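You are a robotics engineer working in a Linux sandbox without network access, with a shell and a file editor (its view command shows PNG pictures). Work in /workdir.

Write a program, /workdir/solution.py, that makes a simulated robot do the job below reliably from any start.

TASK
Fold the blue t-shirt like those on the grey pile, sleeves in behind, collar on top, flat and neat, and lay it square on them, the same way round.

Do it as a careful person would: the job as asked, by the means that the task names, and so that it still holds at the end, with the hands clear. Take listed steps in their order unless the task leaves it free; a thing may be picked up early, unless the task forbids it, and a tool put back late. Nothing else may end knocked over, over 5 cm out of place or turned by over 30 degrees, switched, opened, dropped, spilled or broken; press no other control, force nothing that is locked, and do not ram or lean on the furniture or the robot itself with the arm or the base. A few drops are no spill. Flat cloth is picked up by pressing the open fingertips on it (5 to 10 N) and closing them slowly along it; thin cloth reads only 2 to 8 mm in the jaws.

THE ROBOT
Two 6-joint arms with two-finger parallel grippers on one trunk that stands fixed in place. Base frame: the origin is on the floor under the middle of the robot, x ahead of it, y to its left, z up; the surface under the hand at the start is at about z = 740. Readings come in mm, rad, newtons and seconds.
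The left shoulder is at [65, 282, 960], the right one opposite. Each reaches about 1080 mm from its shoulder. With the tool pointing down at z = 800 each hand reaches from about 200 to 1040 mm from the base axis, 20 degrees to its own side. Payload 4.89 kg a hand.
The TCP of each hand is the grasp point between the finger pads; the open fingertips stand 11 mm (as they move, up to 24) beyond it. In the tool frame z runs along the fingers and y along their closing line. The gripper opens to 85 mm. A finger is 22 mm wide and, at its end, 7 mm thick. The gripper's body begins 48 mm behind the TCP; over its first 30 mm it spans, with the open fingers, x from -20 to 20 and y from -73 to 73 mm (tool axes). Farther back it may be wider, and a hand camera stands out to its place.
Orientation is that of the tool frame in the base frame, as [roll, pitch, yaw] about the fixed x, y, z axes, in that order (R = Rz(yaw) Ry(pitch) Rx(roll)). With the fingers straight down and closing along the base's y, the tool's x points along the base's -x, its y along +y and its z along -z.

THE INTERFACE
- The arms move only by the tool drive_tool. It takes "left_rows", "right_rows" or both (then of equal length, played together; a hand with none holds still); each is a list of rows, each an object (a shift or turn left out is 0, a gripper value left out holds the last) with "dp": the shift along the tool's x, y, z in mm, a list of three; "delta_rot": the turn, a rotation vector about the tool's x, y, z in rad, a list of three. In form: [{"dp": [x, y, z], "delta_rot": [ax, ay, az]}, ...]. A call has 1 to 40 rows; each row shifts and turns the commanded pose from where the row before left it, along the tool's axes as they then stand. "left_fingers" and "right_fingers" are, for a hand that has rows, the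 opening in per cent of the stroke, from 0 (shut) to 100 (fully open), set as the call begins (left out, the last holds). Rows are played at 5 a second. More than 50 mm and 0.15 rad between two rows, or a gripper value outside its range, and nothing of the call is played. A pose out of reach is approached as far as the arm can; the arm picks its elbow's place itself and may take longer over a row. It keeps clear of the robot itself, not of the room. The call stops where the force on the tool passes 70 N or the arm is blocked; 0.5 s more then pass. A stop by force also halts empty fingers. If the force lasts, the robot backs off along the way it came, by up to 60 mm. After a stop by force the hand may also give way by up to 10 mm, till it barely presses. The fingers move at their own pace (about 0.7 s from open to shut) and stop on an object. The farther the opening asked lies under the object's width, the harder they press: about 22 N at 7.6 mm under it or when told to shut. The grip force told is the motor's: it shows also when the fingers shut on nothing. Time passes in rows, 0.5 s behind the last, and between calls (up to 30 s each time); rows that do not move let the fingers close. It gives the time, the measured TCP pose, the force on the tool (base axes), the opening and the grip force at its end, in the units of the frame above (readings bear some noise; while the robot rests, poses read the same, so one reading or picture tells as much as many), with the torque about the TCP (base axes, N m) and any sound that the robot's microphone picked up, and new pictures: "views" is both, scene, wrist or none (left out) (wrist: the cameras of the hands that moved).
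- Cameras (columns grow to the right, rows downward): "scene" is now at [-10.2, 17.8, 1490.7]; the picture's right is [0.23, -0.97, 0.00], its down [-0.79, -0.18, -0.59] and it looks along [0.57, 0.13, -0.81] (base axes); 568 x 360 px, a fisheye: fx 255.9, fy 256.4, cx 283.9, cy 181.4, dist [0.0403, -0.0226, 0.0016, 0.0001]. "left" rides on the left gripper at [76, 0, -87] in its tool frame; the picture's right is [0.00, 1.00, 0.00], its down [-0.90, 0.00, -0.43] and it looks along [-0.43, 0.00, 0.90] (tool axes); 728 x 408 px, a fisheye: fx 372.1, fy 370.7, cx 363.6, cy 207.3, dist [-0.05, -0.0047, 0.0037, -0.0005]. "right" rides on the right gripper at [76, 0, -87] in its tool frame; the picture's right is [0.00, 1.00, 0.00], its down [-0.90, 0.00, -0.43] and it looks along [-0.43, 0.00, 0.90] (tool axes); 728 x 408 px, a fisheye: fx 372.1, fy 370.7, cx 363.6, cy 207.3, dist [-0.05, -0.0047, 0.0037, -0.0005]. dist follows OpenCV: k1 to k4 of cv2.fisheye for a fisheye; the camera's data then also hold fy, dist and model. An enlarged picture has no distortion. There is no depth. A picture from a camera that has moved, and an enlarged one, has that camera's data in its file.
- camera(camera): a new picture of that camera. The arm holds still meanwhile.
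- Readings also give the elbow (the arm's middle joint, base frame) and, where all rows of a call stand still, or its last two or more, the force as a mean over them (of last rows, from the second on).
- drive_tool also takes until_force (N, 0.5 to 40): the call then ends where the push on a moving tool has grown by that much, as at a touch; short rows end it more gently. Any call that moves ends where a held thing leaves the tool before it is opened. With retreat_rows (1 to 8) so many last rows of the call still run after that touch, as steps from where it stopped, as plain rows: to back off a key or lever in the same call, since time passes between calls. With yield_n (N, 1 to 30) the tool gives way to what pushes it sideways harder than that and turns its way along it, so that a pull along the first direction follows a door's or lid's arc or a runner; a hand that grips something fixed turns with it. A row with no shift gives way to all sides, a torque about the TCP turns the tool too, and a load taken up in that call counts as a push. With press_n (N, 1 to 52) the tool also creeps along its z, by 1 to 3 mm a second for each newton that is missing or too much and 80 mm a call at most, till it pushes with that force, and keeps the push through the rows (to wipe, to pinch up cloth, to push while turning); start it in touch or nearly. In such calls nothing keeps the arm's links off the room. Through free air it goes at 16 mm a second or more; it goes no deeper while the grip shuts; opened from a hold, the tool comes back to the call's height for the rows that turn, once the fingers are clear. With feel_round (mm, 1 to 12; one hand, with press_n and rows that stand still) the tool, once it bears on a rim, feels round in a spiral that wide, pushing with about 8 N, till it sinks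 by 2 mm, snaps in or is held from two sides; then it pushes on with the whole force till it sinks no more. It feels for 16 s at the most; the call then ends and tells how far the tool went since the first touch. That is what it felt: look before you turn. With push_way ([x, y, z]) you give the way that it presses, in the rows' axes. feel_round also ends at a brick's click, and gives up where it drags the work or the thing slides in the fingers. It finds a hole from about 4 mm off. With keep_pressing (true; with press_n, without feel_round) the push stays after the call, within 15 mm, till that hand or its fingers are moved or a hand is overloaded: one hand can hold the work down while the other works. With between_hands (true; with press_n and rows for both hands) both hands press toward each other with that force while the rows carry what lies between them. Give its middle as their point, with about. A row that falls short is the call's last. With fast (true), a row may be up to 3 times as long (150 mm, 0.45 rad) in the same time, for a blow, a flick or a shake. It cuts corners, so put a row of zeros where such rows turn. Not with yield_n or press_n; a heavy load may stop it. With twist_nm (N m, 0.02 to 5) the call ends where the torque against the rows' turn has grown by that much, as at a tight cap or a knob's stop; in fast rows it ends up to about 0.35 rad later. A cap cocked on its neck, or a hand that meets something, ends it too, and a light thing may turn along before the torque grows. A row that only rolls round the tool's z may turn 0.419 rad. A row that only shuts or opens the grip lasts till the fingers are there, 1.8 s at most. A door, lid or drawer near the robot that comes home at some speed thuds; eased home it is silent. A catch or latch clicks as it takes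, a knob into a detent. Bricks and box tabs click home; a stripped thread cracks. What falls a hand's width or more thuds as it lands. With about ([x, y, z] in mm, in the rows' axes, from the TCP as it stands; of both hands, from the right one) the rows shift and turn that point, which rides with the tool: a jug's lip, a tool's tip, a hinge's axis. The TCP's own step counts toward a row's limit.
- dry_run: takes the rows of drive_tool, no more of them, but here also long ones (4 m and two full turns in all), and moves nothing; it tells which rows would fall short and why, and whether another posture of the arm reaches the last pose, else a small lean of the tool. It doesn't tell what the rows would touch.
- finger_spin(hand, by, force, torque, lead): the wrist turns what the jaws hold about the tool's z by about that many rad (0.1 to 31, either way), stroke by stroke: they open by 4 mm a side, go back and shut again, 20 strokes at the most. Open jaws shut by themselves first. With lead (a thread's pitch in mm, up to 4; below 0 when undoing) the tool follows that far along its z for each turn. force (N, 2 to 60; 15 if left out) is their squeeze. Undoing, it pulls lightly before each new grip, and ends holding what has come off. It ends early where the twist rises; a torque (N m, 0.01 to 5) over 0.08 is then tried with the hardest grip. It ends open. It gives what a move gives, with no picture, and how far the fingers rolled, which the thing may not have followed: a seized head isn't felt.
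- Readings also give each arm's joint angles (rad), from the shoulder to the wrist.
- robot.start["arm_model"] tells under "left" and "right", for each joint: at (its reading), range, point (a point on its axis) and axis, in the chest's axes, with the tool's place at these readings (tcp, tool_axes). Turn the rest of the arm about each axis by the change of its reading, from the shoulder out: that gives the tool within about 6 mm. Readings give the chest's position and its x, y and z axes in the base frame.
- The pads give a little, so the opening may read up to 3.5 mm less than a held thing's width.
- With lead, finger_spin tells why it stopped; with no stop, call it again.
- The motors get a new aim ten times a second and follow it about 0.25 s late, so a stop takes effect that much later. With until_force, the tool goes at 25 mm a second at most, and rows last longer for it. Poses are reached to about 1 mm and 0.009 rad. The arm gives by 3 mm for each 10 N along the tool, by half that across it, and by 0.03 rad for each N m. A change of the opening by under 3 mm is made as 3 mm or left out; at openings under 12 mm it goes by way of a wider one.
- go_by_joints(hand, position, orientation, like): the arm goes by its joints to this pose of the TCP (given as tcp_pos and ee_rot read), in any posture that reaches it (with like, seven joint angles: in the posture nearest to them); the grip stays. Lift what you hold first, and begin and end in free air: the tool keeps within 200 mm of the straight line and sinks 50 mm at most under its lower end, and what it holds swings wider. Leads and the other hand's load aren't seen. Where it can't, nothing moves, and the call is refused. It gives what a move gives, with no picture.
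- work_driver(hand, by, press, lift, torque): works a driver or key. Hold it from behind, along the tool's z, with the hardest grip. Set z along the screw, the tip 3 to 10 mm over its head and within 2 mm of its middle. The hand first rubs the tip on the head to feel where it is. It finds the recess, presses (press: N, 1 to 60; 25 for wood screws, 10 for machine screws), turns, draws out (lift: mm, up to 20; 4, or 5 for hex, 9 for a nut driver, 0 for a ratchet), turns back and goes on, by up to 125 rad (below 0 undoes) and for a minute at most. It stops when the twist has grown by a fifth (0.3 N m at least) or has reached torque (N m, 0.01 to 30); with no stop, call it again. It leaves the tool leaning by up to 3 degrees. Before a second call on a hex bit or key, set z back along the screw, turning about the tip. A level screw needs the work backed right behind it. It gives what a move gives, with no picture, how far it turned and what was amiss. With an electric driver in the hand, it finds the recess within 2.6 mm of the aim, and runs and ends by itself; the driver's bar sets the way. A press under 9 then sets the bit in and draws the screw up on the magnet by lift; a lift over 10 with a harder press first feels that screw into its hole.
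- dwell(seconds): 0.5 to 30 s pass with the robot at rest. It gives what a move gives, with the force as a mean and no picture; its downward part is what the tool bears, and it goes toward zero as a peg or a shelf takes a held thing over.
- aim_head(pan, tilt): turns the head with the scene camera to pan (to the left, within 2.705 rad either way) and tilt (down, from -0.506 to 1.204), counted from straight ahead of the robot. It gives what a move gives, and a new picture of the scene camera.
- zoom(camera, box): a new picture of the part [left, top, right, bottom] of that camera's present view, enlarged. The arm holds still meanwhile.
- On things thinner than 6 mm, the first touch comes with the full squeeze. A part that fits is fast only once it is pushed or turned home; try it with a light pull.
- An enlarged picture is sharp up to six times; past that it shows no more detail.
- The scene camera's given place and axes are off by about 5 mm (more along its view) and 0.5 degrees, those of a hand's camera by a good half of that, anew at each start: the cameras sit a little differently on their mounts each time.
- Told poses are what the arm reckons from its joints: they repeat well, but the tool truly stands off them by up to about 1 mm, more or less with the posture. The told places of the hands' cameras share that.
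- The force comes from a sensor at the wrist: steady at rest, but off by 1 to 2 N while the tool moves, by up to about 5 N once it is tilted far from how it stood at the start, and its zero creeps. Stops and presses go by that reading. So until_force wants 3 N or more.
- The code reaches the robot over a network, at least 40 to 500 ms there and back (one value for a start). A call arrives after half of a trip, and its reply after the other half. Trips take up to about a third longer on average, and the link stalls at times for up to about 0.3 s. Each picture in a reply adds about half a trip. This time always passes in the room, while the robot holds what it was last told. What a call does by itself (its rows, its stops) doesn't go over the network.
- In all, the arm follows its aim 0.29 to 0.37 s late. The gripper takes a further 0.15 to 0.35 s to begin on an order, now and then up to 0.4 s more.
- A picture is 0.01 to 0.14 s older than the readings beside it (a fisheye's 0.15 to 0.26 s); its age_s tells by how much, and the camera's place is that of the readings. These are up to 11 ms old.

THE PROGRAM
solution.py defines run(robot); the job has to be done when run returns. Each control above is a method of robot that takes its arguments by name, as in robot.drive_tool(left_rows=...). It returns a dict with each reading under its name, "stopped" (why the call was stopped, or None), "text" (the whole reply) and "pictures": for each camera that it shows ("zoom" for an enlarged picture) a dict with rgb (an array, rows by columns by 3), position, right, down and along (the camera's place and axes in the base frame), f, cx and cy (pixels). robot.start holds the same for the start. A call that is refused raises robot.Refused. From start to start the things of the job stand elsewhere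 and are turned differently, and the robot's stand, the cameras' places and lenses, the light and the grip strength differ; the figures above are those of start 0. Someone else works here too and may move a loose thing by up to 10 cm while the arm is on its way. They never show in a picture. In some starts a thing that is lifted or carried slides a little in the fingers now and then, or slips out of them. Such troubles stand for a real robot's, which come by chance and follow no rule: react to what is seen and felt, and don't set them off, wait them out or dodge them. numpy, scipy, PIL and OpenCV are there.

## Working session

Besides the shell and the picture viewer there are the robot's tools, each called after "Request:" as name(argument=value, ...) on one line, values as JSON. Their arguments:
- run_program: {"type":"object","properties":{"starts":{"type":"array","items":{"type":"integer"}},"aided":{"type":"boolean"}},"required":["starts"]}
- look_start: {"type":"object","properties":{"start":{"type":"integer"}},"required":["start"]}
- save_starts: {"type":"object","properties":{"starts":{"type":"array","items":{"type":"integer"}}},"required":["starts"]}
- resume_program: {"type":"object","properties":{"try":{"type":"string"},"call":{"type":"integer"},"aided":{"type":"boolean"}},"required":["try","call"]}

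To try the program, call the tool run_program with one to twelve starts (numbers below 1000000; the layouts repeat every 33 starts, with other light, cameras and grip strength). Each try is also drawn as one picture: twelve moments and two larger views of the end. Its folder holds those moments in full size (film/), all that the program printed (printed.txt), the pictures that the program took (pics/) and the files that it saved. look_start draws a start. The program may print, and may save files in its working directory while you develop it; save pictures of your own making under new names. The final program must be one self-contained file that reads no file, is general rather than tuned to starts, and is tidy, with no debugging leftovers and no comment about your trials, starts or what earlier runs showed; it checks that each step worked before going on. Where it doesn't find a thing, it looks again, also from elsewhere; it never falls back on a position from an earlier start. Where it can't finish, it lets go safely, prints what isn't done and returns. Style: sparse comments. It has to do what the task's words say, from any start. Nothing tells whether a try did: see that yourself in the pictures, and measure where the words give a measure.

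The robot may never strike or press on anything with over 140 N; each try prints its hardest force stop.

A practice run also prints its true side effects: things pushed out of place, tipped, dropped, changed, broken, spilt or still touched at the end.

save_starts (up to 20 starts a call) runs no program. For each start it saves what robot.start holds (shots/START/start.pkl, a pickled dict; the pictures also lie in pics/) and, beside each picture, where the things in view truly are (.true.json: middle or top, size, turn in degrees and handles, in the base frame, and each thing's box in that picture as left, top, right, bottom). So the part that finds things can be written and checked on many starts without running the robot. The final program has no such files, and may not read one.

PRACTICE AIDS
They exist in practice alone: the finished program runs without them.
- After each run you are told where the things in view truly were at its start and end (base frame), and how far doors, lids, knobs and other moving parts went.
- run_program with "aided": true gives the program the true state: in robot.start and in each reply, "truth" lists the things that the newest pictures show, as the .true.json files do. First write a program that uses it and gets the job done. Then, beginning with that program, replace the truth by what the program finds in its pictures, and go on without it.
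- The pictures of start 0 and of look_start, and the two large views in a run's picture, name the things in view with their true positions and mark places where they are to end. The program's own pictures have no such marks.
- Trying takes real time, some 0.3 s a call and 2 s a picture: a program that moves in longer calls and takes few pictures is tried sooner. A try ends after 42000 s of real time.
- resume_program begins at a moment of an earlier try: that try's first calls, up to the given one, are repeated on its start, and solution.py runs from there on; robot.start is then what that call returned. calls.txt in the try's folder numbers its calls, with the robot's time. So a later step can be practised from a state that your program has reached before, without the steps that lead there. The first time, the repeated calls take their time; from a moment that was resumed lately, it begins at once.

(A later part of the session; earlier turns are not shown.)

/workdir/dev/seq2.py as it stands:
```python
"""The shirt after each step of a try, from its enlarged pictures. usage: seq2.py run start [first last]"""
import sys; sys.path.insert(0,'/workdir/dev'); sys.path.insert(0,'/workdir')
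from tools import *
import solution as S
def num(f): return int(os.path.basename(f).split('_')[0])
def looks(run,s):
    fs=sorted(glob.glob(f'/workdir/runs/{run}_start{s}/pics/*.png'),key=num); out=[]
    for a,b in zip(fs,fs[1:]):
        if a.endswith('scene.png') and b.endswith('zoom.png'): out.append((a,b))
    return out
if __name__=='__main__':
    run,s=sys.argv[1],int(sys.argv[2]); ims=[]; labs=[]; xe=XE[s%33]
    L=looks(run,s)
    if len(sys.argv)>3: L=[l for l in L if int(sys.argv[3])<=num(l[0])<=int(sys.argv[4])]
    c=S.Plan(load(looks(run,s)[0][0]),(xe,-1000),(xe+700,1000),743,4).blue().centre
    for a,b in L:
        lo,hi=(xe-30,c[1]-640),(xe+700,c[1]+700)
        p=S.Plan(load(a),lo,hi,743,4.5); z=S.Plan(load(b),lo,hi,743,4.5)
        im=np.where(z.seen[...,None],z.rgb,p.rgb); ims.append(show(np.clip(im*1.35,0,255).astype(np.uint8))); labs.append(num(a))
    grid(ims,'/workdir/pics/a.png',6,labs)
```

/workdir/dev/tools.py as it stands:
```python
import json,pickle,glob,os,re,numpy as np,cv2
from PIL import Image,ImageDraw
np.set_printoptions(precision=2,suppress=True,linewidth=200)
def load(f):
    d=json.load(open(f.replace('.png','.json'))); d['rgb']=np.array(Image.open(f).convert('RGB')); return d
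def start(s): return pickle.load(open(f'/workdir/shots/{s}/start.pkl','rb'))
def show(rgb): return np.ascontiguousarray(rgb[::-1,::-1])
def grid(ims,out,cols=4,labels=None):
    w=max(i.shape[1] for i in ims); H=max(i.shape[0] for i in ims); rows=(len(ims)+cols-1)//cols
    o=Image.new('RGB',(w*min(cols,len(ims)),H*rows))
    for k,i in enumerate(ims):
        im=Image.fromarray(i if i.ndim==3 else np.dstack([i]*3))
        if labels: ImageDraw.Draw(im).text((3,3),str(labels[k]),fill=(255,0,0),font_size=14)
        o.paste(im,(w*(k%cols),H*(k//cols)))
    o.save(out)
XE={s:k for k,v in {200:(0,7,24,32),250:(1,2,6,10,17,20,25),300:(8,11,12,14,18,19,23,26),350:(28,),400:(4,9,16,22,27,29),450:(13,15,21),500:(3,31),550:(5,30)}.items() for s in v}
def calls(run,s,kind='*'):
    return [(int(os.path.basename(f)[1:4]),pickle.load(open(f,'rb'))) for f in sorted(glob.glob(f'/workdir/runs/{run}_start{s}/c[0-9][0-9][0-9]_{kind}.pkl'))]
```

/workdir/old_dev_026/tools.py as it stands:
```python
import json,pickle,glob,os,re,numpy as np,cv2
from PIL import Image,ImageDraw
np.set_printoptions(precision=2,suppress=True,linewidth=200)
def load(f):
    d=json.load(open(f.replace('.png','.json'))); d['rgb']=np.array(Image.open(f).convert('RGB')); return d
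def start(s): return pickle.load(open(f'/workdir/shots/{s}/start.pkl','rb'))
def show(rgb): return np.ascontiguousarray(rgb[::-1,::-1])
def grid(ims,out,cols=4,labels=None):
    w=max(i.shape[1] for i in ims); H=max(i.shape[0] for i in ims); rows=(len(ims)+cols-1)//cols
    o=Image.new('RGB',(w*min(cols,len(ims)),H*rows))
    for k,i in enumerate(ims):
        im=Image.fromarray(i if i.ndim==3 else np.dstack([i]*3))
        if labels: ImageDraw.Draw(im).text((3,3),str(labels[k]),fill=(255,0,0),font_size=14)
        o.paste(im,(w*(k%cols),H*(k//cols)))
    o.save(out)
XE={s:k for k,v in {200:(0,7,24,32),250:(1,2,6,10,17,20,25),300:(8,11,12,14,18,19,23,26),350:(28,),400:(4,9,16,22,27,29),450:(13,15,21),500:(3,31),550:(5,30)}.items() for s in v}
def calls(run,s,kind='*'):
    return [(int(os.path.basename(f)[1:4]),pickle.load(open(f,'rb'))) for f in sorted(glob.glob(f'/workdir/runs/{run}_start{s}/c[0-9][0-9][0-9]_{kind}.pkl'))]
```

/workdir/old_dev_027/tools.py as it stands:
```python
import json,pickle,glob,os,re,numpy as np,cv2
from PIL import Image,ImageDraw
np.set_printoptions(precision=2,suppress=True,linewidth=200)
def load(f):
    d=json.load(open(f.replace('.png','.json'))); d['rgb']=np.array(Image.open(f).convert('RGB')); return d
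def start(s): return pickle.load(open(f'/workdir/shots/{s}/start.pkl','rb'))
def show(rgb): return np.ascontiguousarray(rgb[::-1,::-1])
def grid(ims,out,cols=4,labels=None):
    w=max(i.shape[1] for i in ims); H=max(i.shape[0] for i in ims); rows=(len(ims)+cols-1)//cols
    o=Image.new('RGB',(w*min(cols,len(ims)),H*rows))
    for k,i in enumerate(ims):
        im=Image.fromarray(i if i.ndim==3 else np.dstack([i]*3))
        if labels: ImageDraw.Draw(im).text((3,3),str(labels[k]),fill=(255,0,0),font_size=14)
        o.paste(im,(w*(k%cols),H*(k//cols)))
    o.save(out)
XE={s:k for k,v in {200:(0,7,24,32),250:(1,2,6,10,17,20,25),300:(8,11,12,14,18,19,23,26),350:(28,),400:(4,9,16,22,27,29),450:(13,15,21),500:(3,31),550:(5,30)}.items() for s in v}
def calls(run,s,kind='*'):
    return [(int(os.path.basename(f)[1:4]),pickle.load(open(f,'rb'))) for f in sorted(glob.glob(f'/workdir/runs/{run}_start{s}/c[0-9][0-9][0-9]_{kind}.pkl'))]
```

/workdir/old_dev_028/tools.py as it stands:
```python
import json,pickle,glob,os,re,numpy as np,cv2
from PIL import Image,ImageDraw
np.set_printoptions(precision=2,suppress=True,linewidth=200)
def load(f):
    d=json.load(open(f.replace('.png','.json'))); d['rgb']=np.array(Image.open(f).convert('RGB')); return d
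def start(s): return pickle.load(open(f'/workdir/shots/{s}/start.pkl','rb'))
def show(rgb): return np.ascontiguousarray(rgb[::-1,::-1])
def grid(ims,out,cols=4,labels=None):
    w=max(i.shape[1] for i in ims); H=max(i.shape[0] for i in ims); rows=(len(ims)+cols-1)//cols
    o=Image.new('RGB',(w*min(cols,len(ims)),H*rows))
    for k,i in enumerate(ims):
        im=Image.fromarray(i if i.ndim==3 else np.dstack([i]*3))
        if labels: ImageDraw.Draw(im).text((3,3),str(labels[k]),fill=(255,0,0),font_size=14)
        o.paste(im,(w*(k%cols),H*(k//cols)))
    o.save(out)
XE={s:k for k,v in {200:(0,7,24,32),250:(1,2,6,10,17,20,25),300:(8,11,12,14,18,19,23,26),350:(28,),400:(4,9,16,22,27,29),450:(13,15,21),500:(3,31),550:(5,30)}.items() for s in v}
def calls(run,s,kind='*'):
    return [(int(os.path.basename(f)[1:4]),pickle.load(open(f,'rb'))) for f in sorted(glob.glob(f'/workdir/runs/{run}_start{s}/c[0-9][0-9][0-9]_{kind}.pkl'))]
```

View /workdir/pics/b.png

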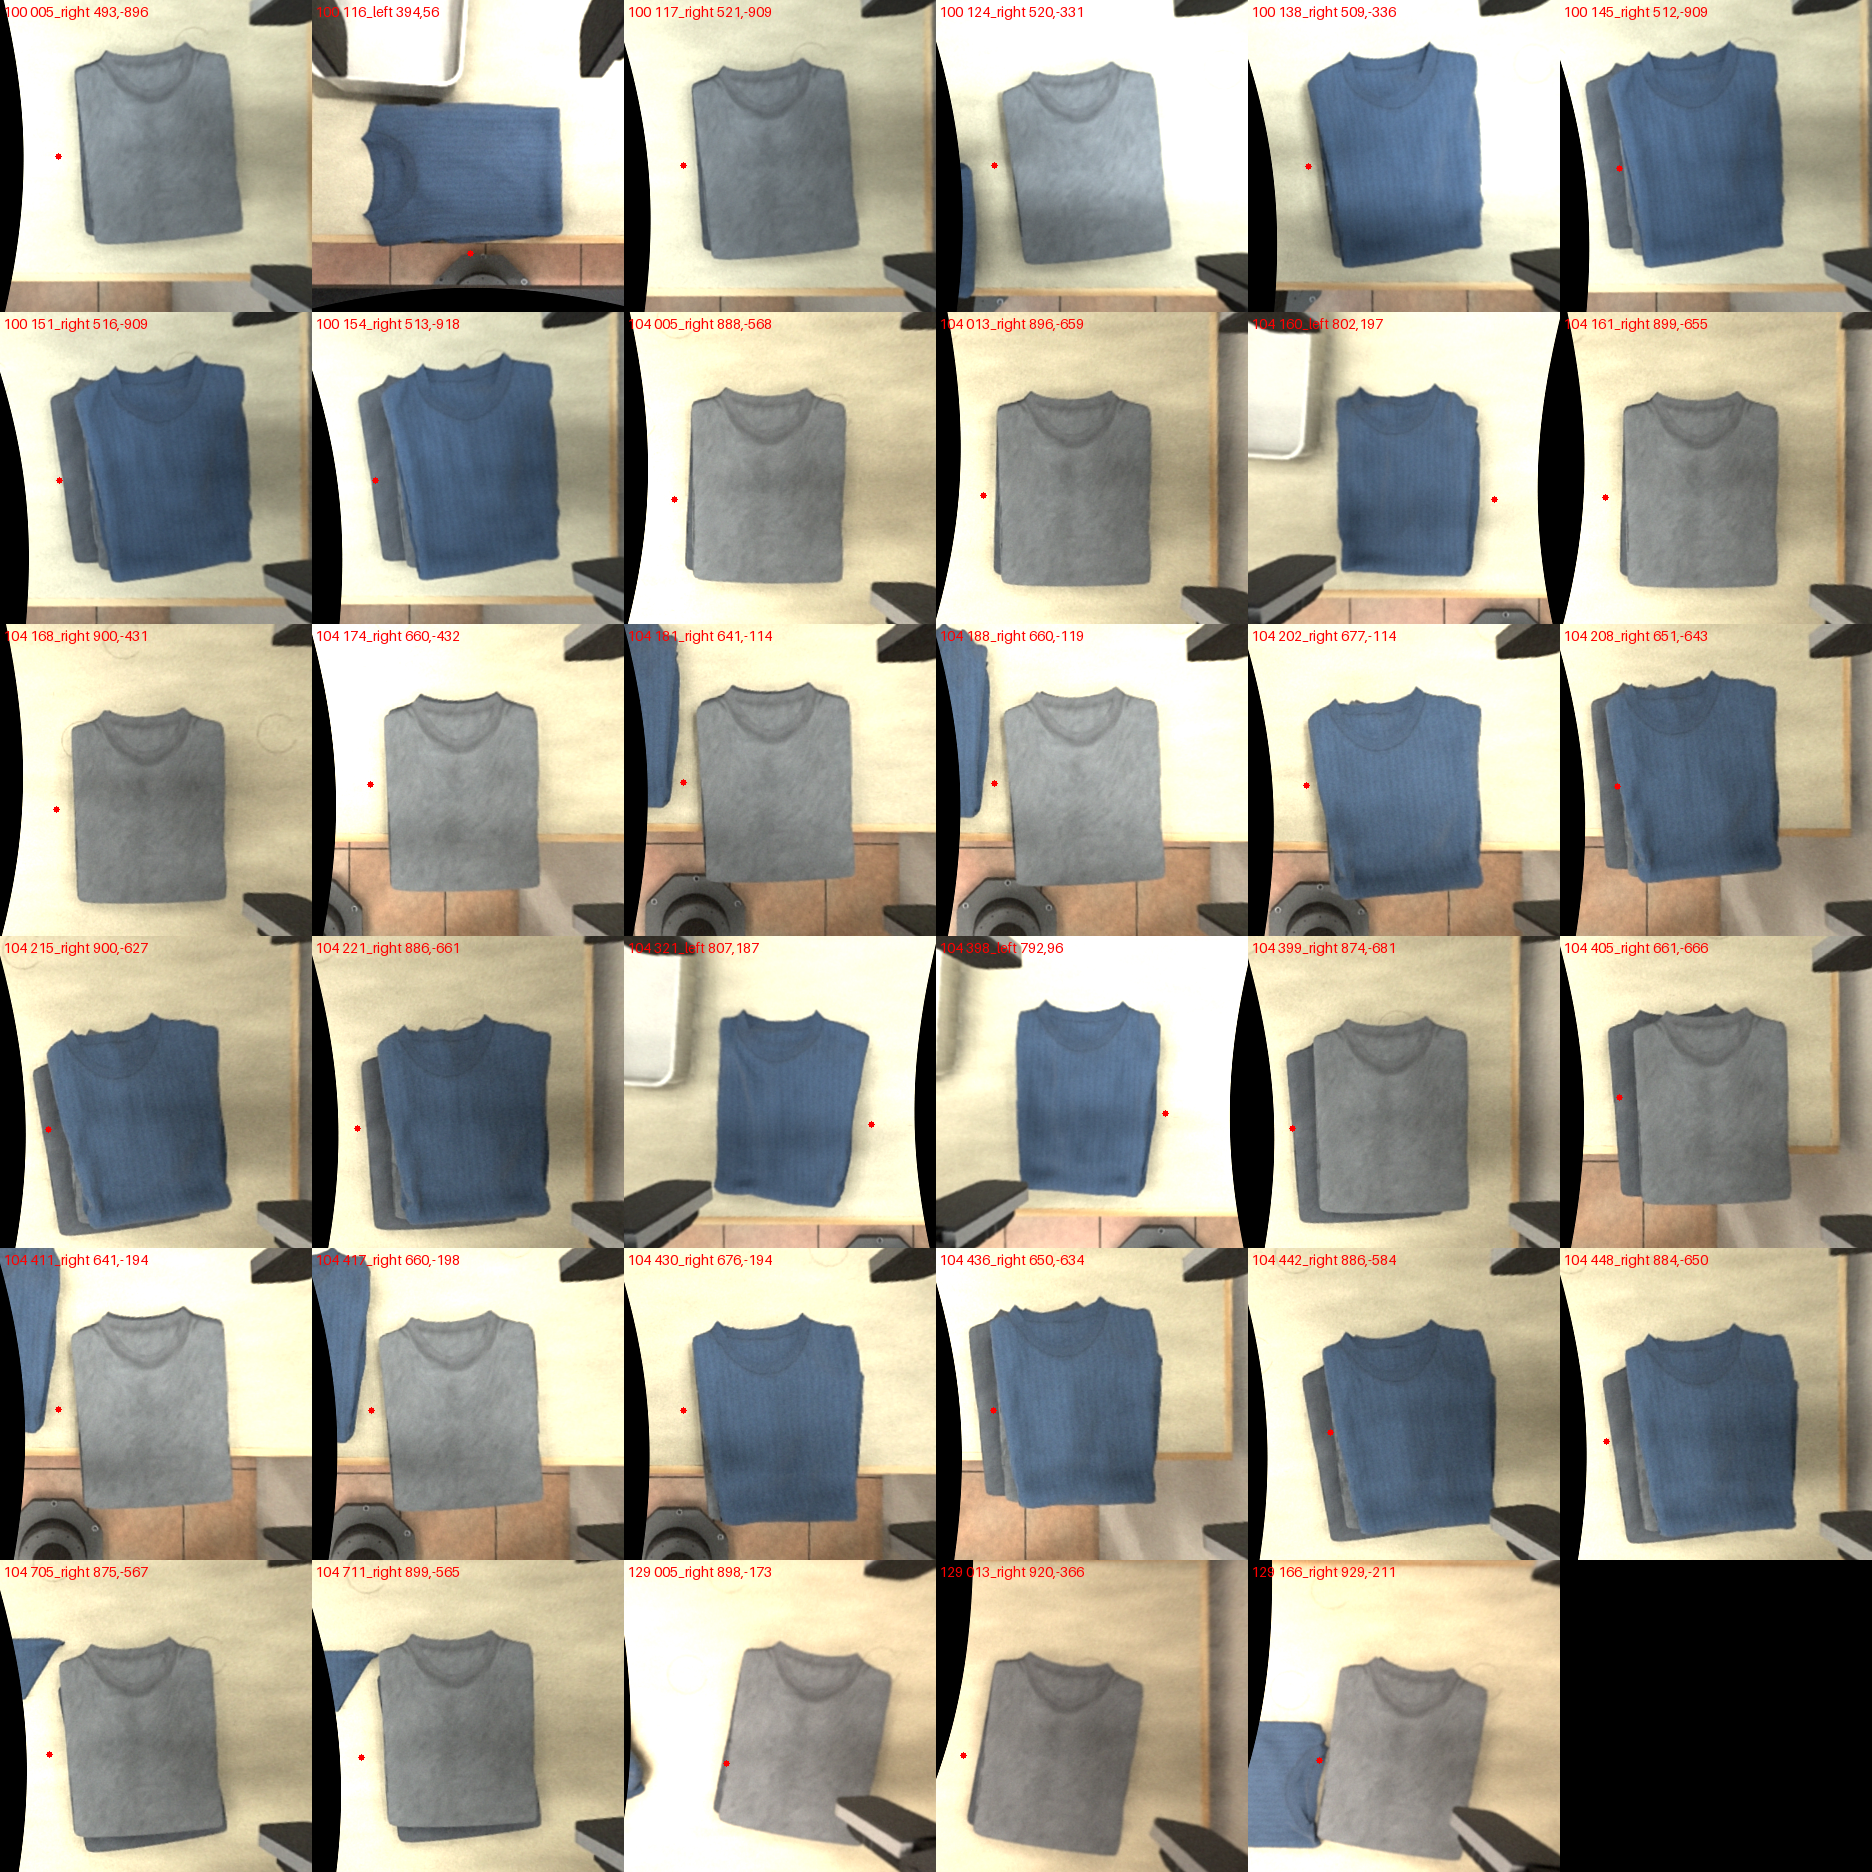

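View /workdir/pics/a.png

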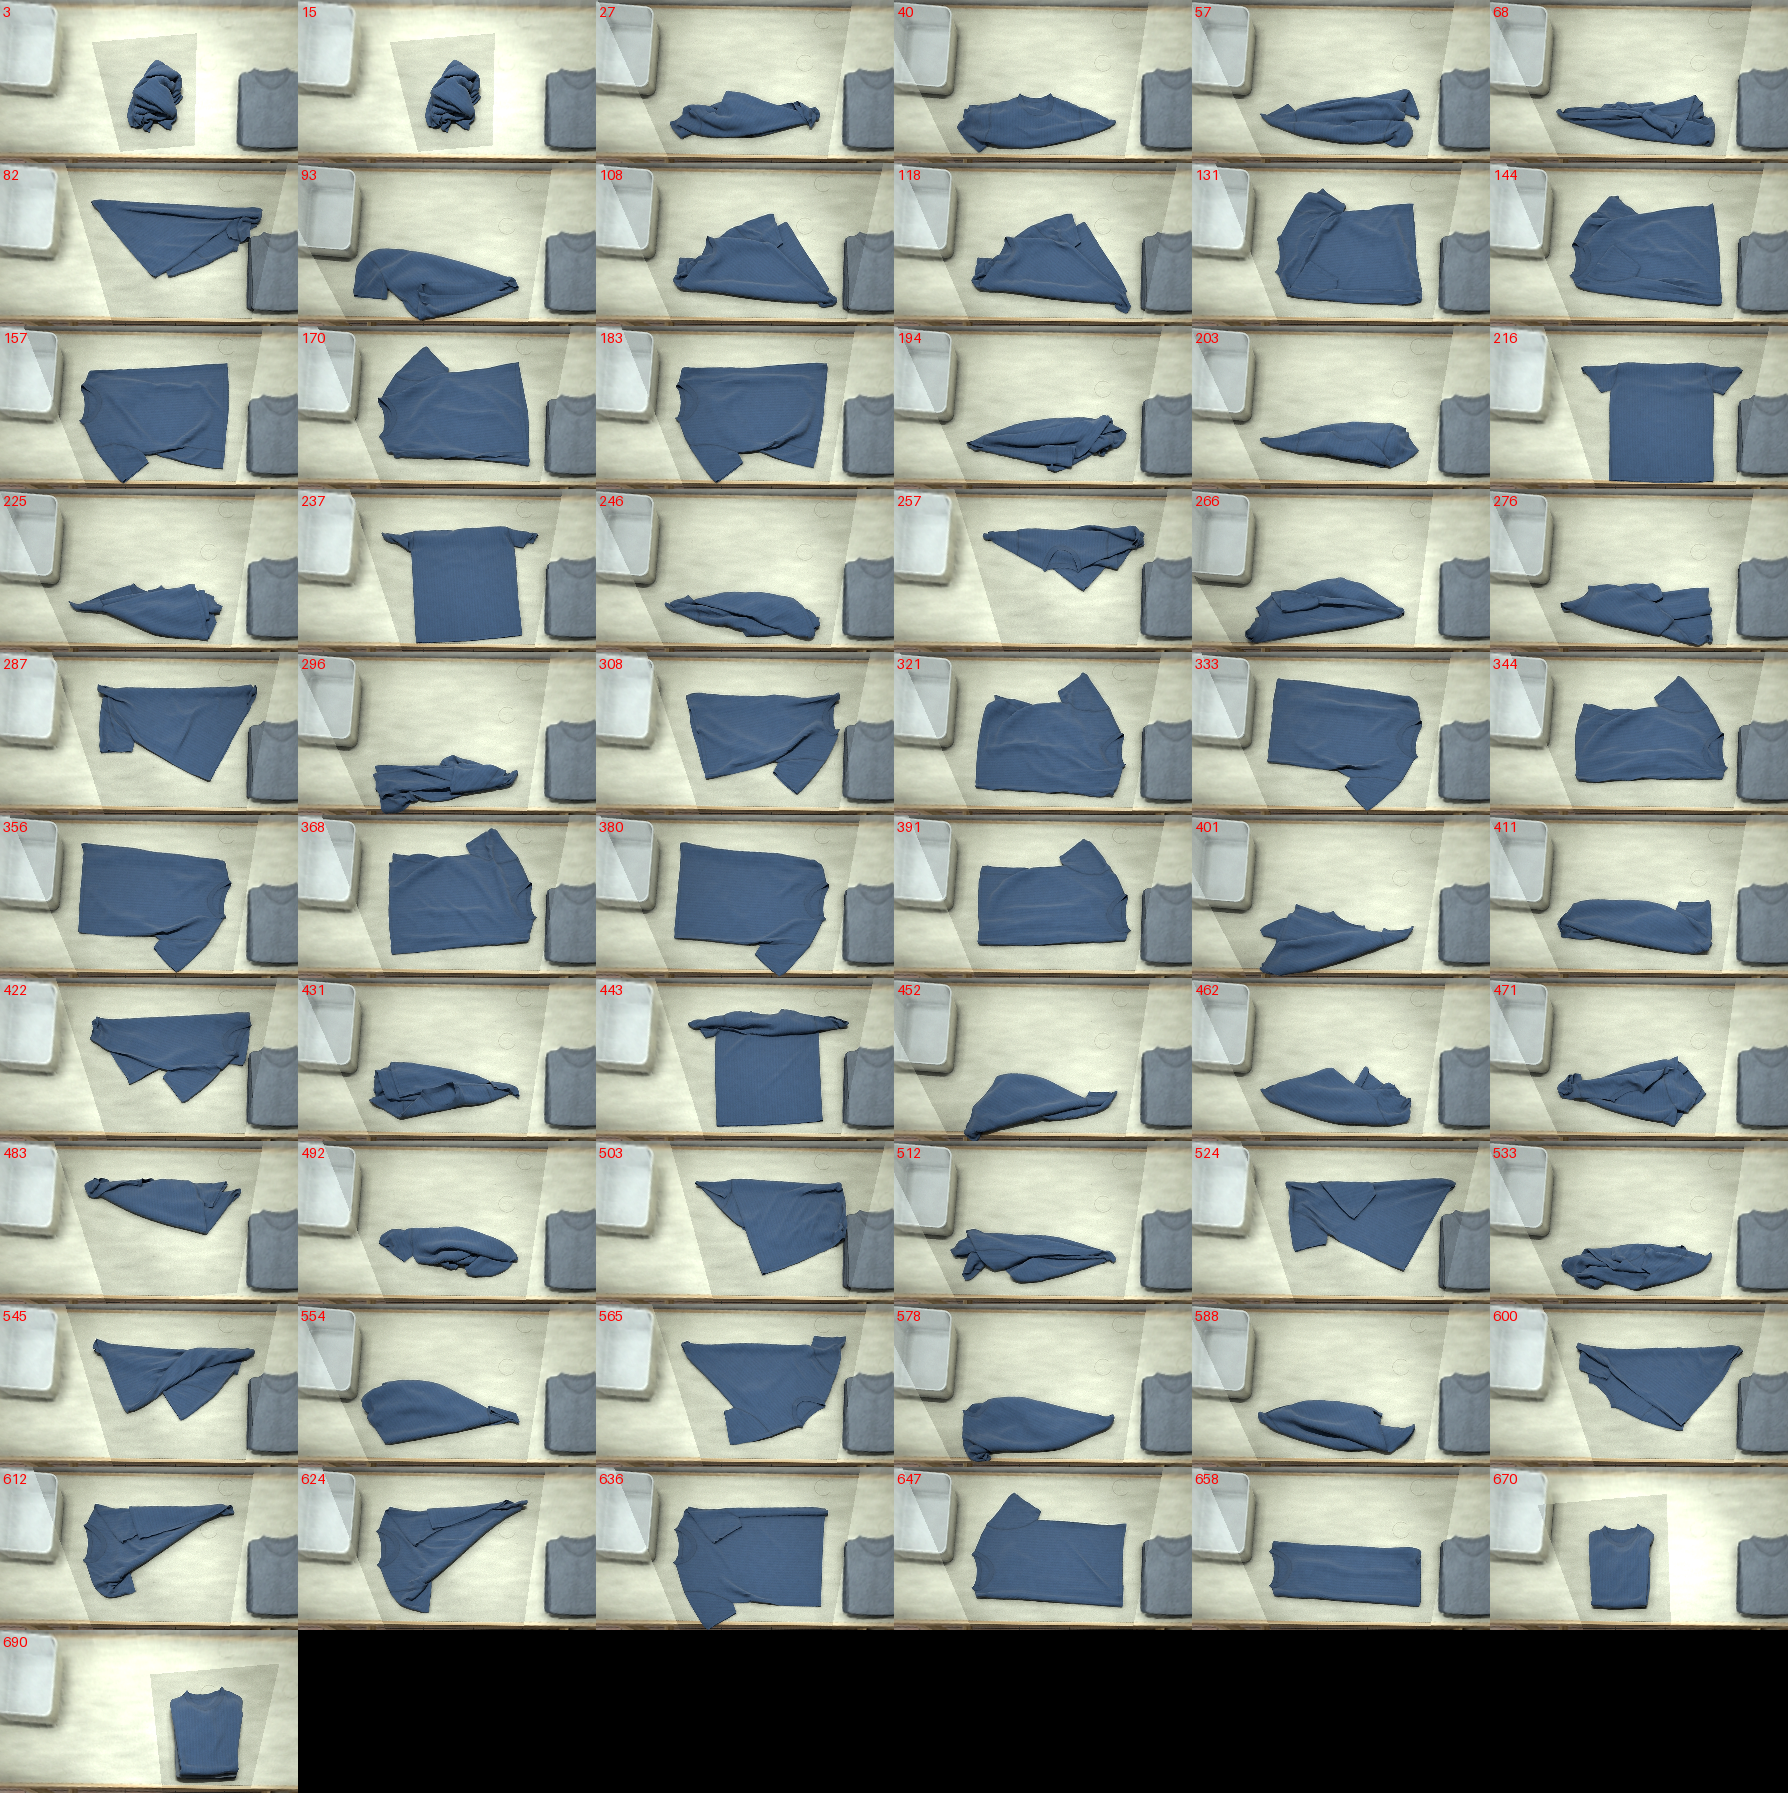

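```bash
cd /workdir && for s in 100 103 104 106 107 112 115 119 122 127 129 130; do echo $s $(stat -c %y runs/028_start$s/film.png | cut -c12-19) $(stat -c %y runs/028_start$s/pics/005_*.png | head -1| cut -c12-19) $(stat -c %y runs/028_start$s/solution.py | cut -c12-19) $(tail -1 runs/028_start$s/calls.txt); done; python dev/seq2.py 028 115; cp pics/a.png pics/b.png; python dev/seq2.py 028 104
```

```text
100 00:00:00 00:00:00 21:49:55 577 1516.5 s drive_tool
103 00:00:00 00:00:00 21:49:57 352 889.9 s drive_tool
104 00:00:00 00:00:00 21:49:18 678 1935.1 s drive_tool
106 00:00:00 00:00:00 21:49:58 137 308.1 s drive_tool
107 00:00:00 00:00:00 21:49:18 669 1662.6 s drive_tool
112 00:00:00 00:00:00 21:49:58 143 341.9 s drive_tool
115 00:00:00 00:00:00 21:49:18 673 1905.4 s drive_tool
119 00:00:00 00:00:00 21:49:18 144 348.5 s drive_tool
122 00:00:00 00:00:00 21:49:57 151 361.9 s drive_tool
127 00:00:00 00:00:00 21:49:18 173 431.2 s drive_tool
129 00:00:00 00:00:00 21:49:15 141 373.3 s drive_tool
130 00:00:00 00:00:00 21:49:44 299 784.5 s drive_tool
```

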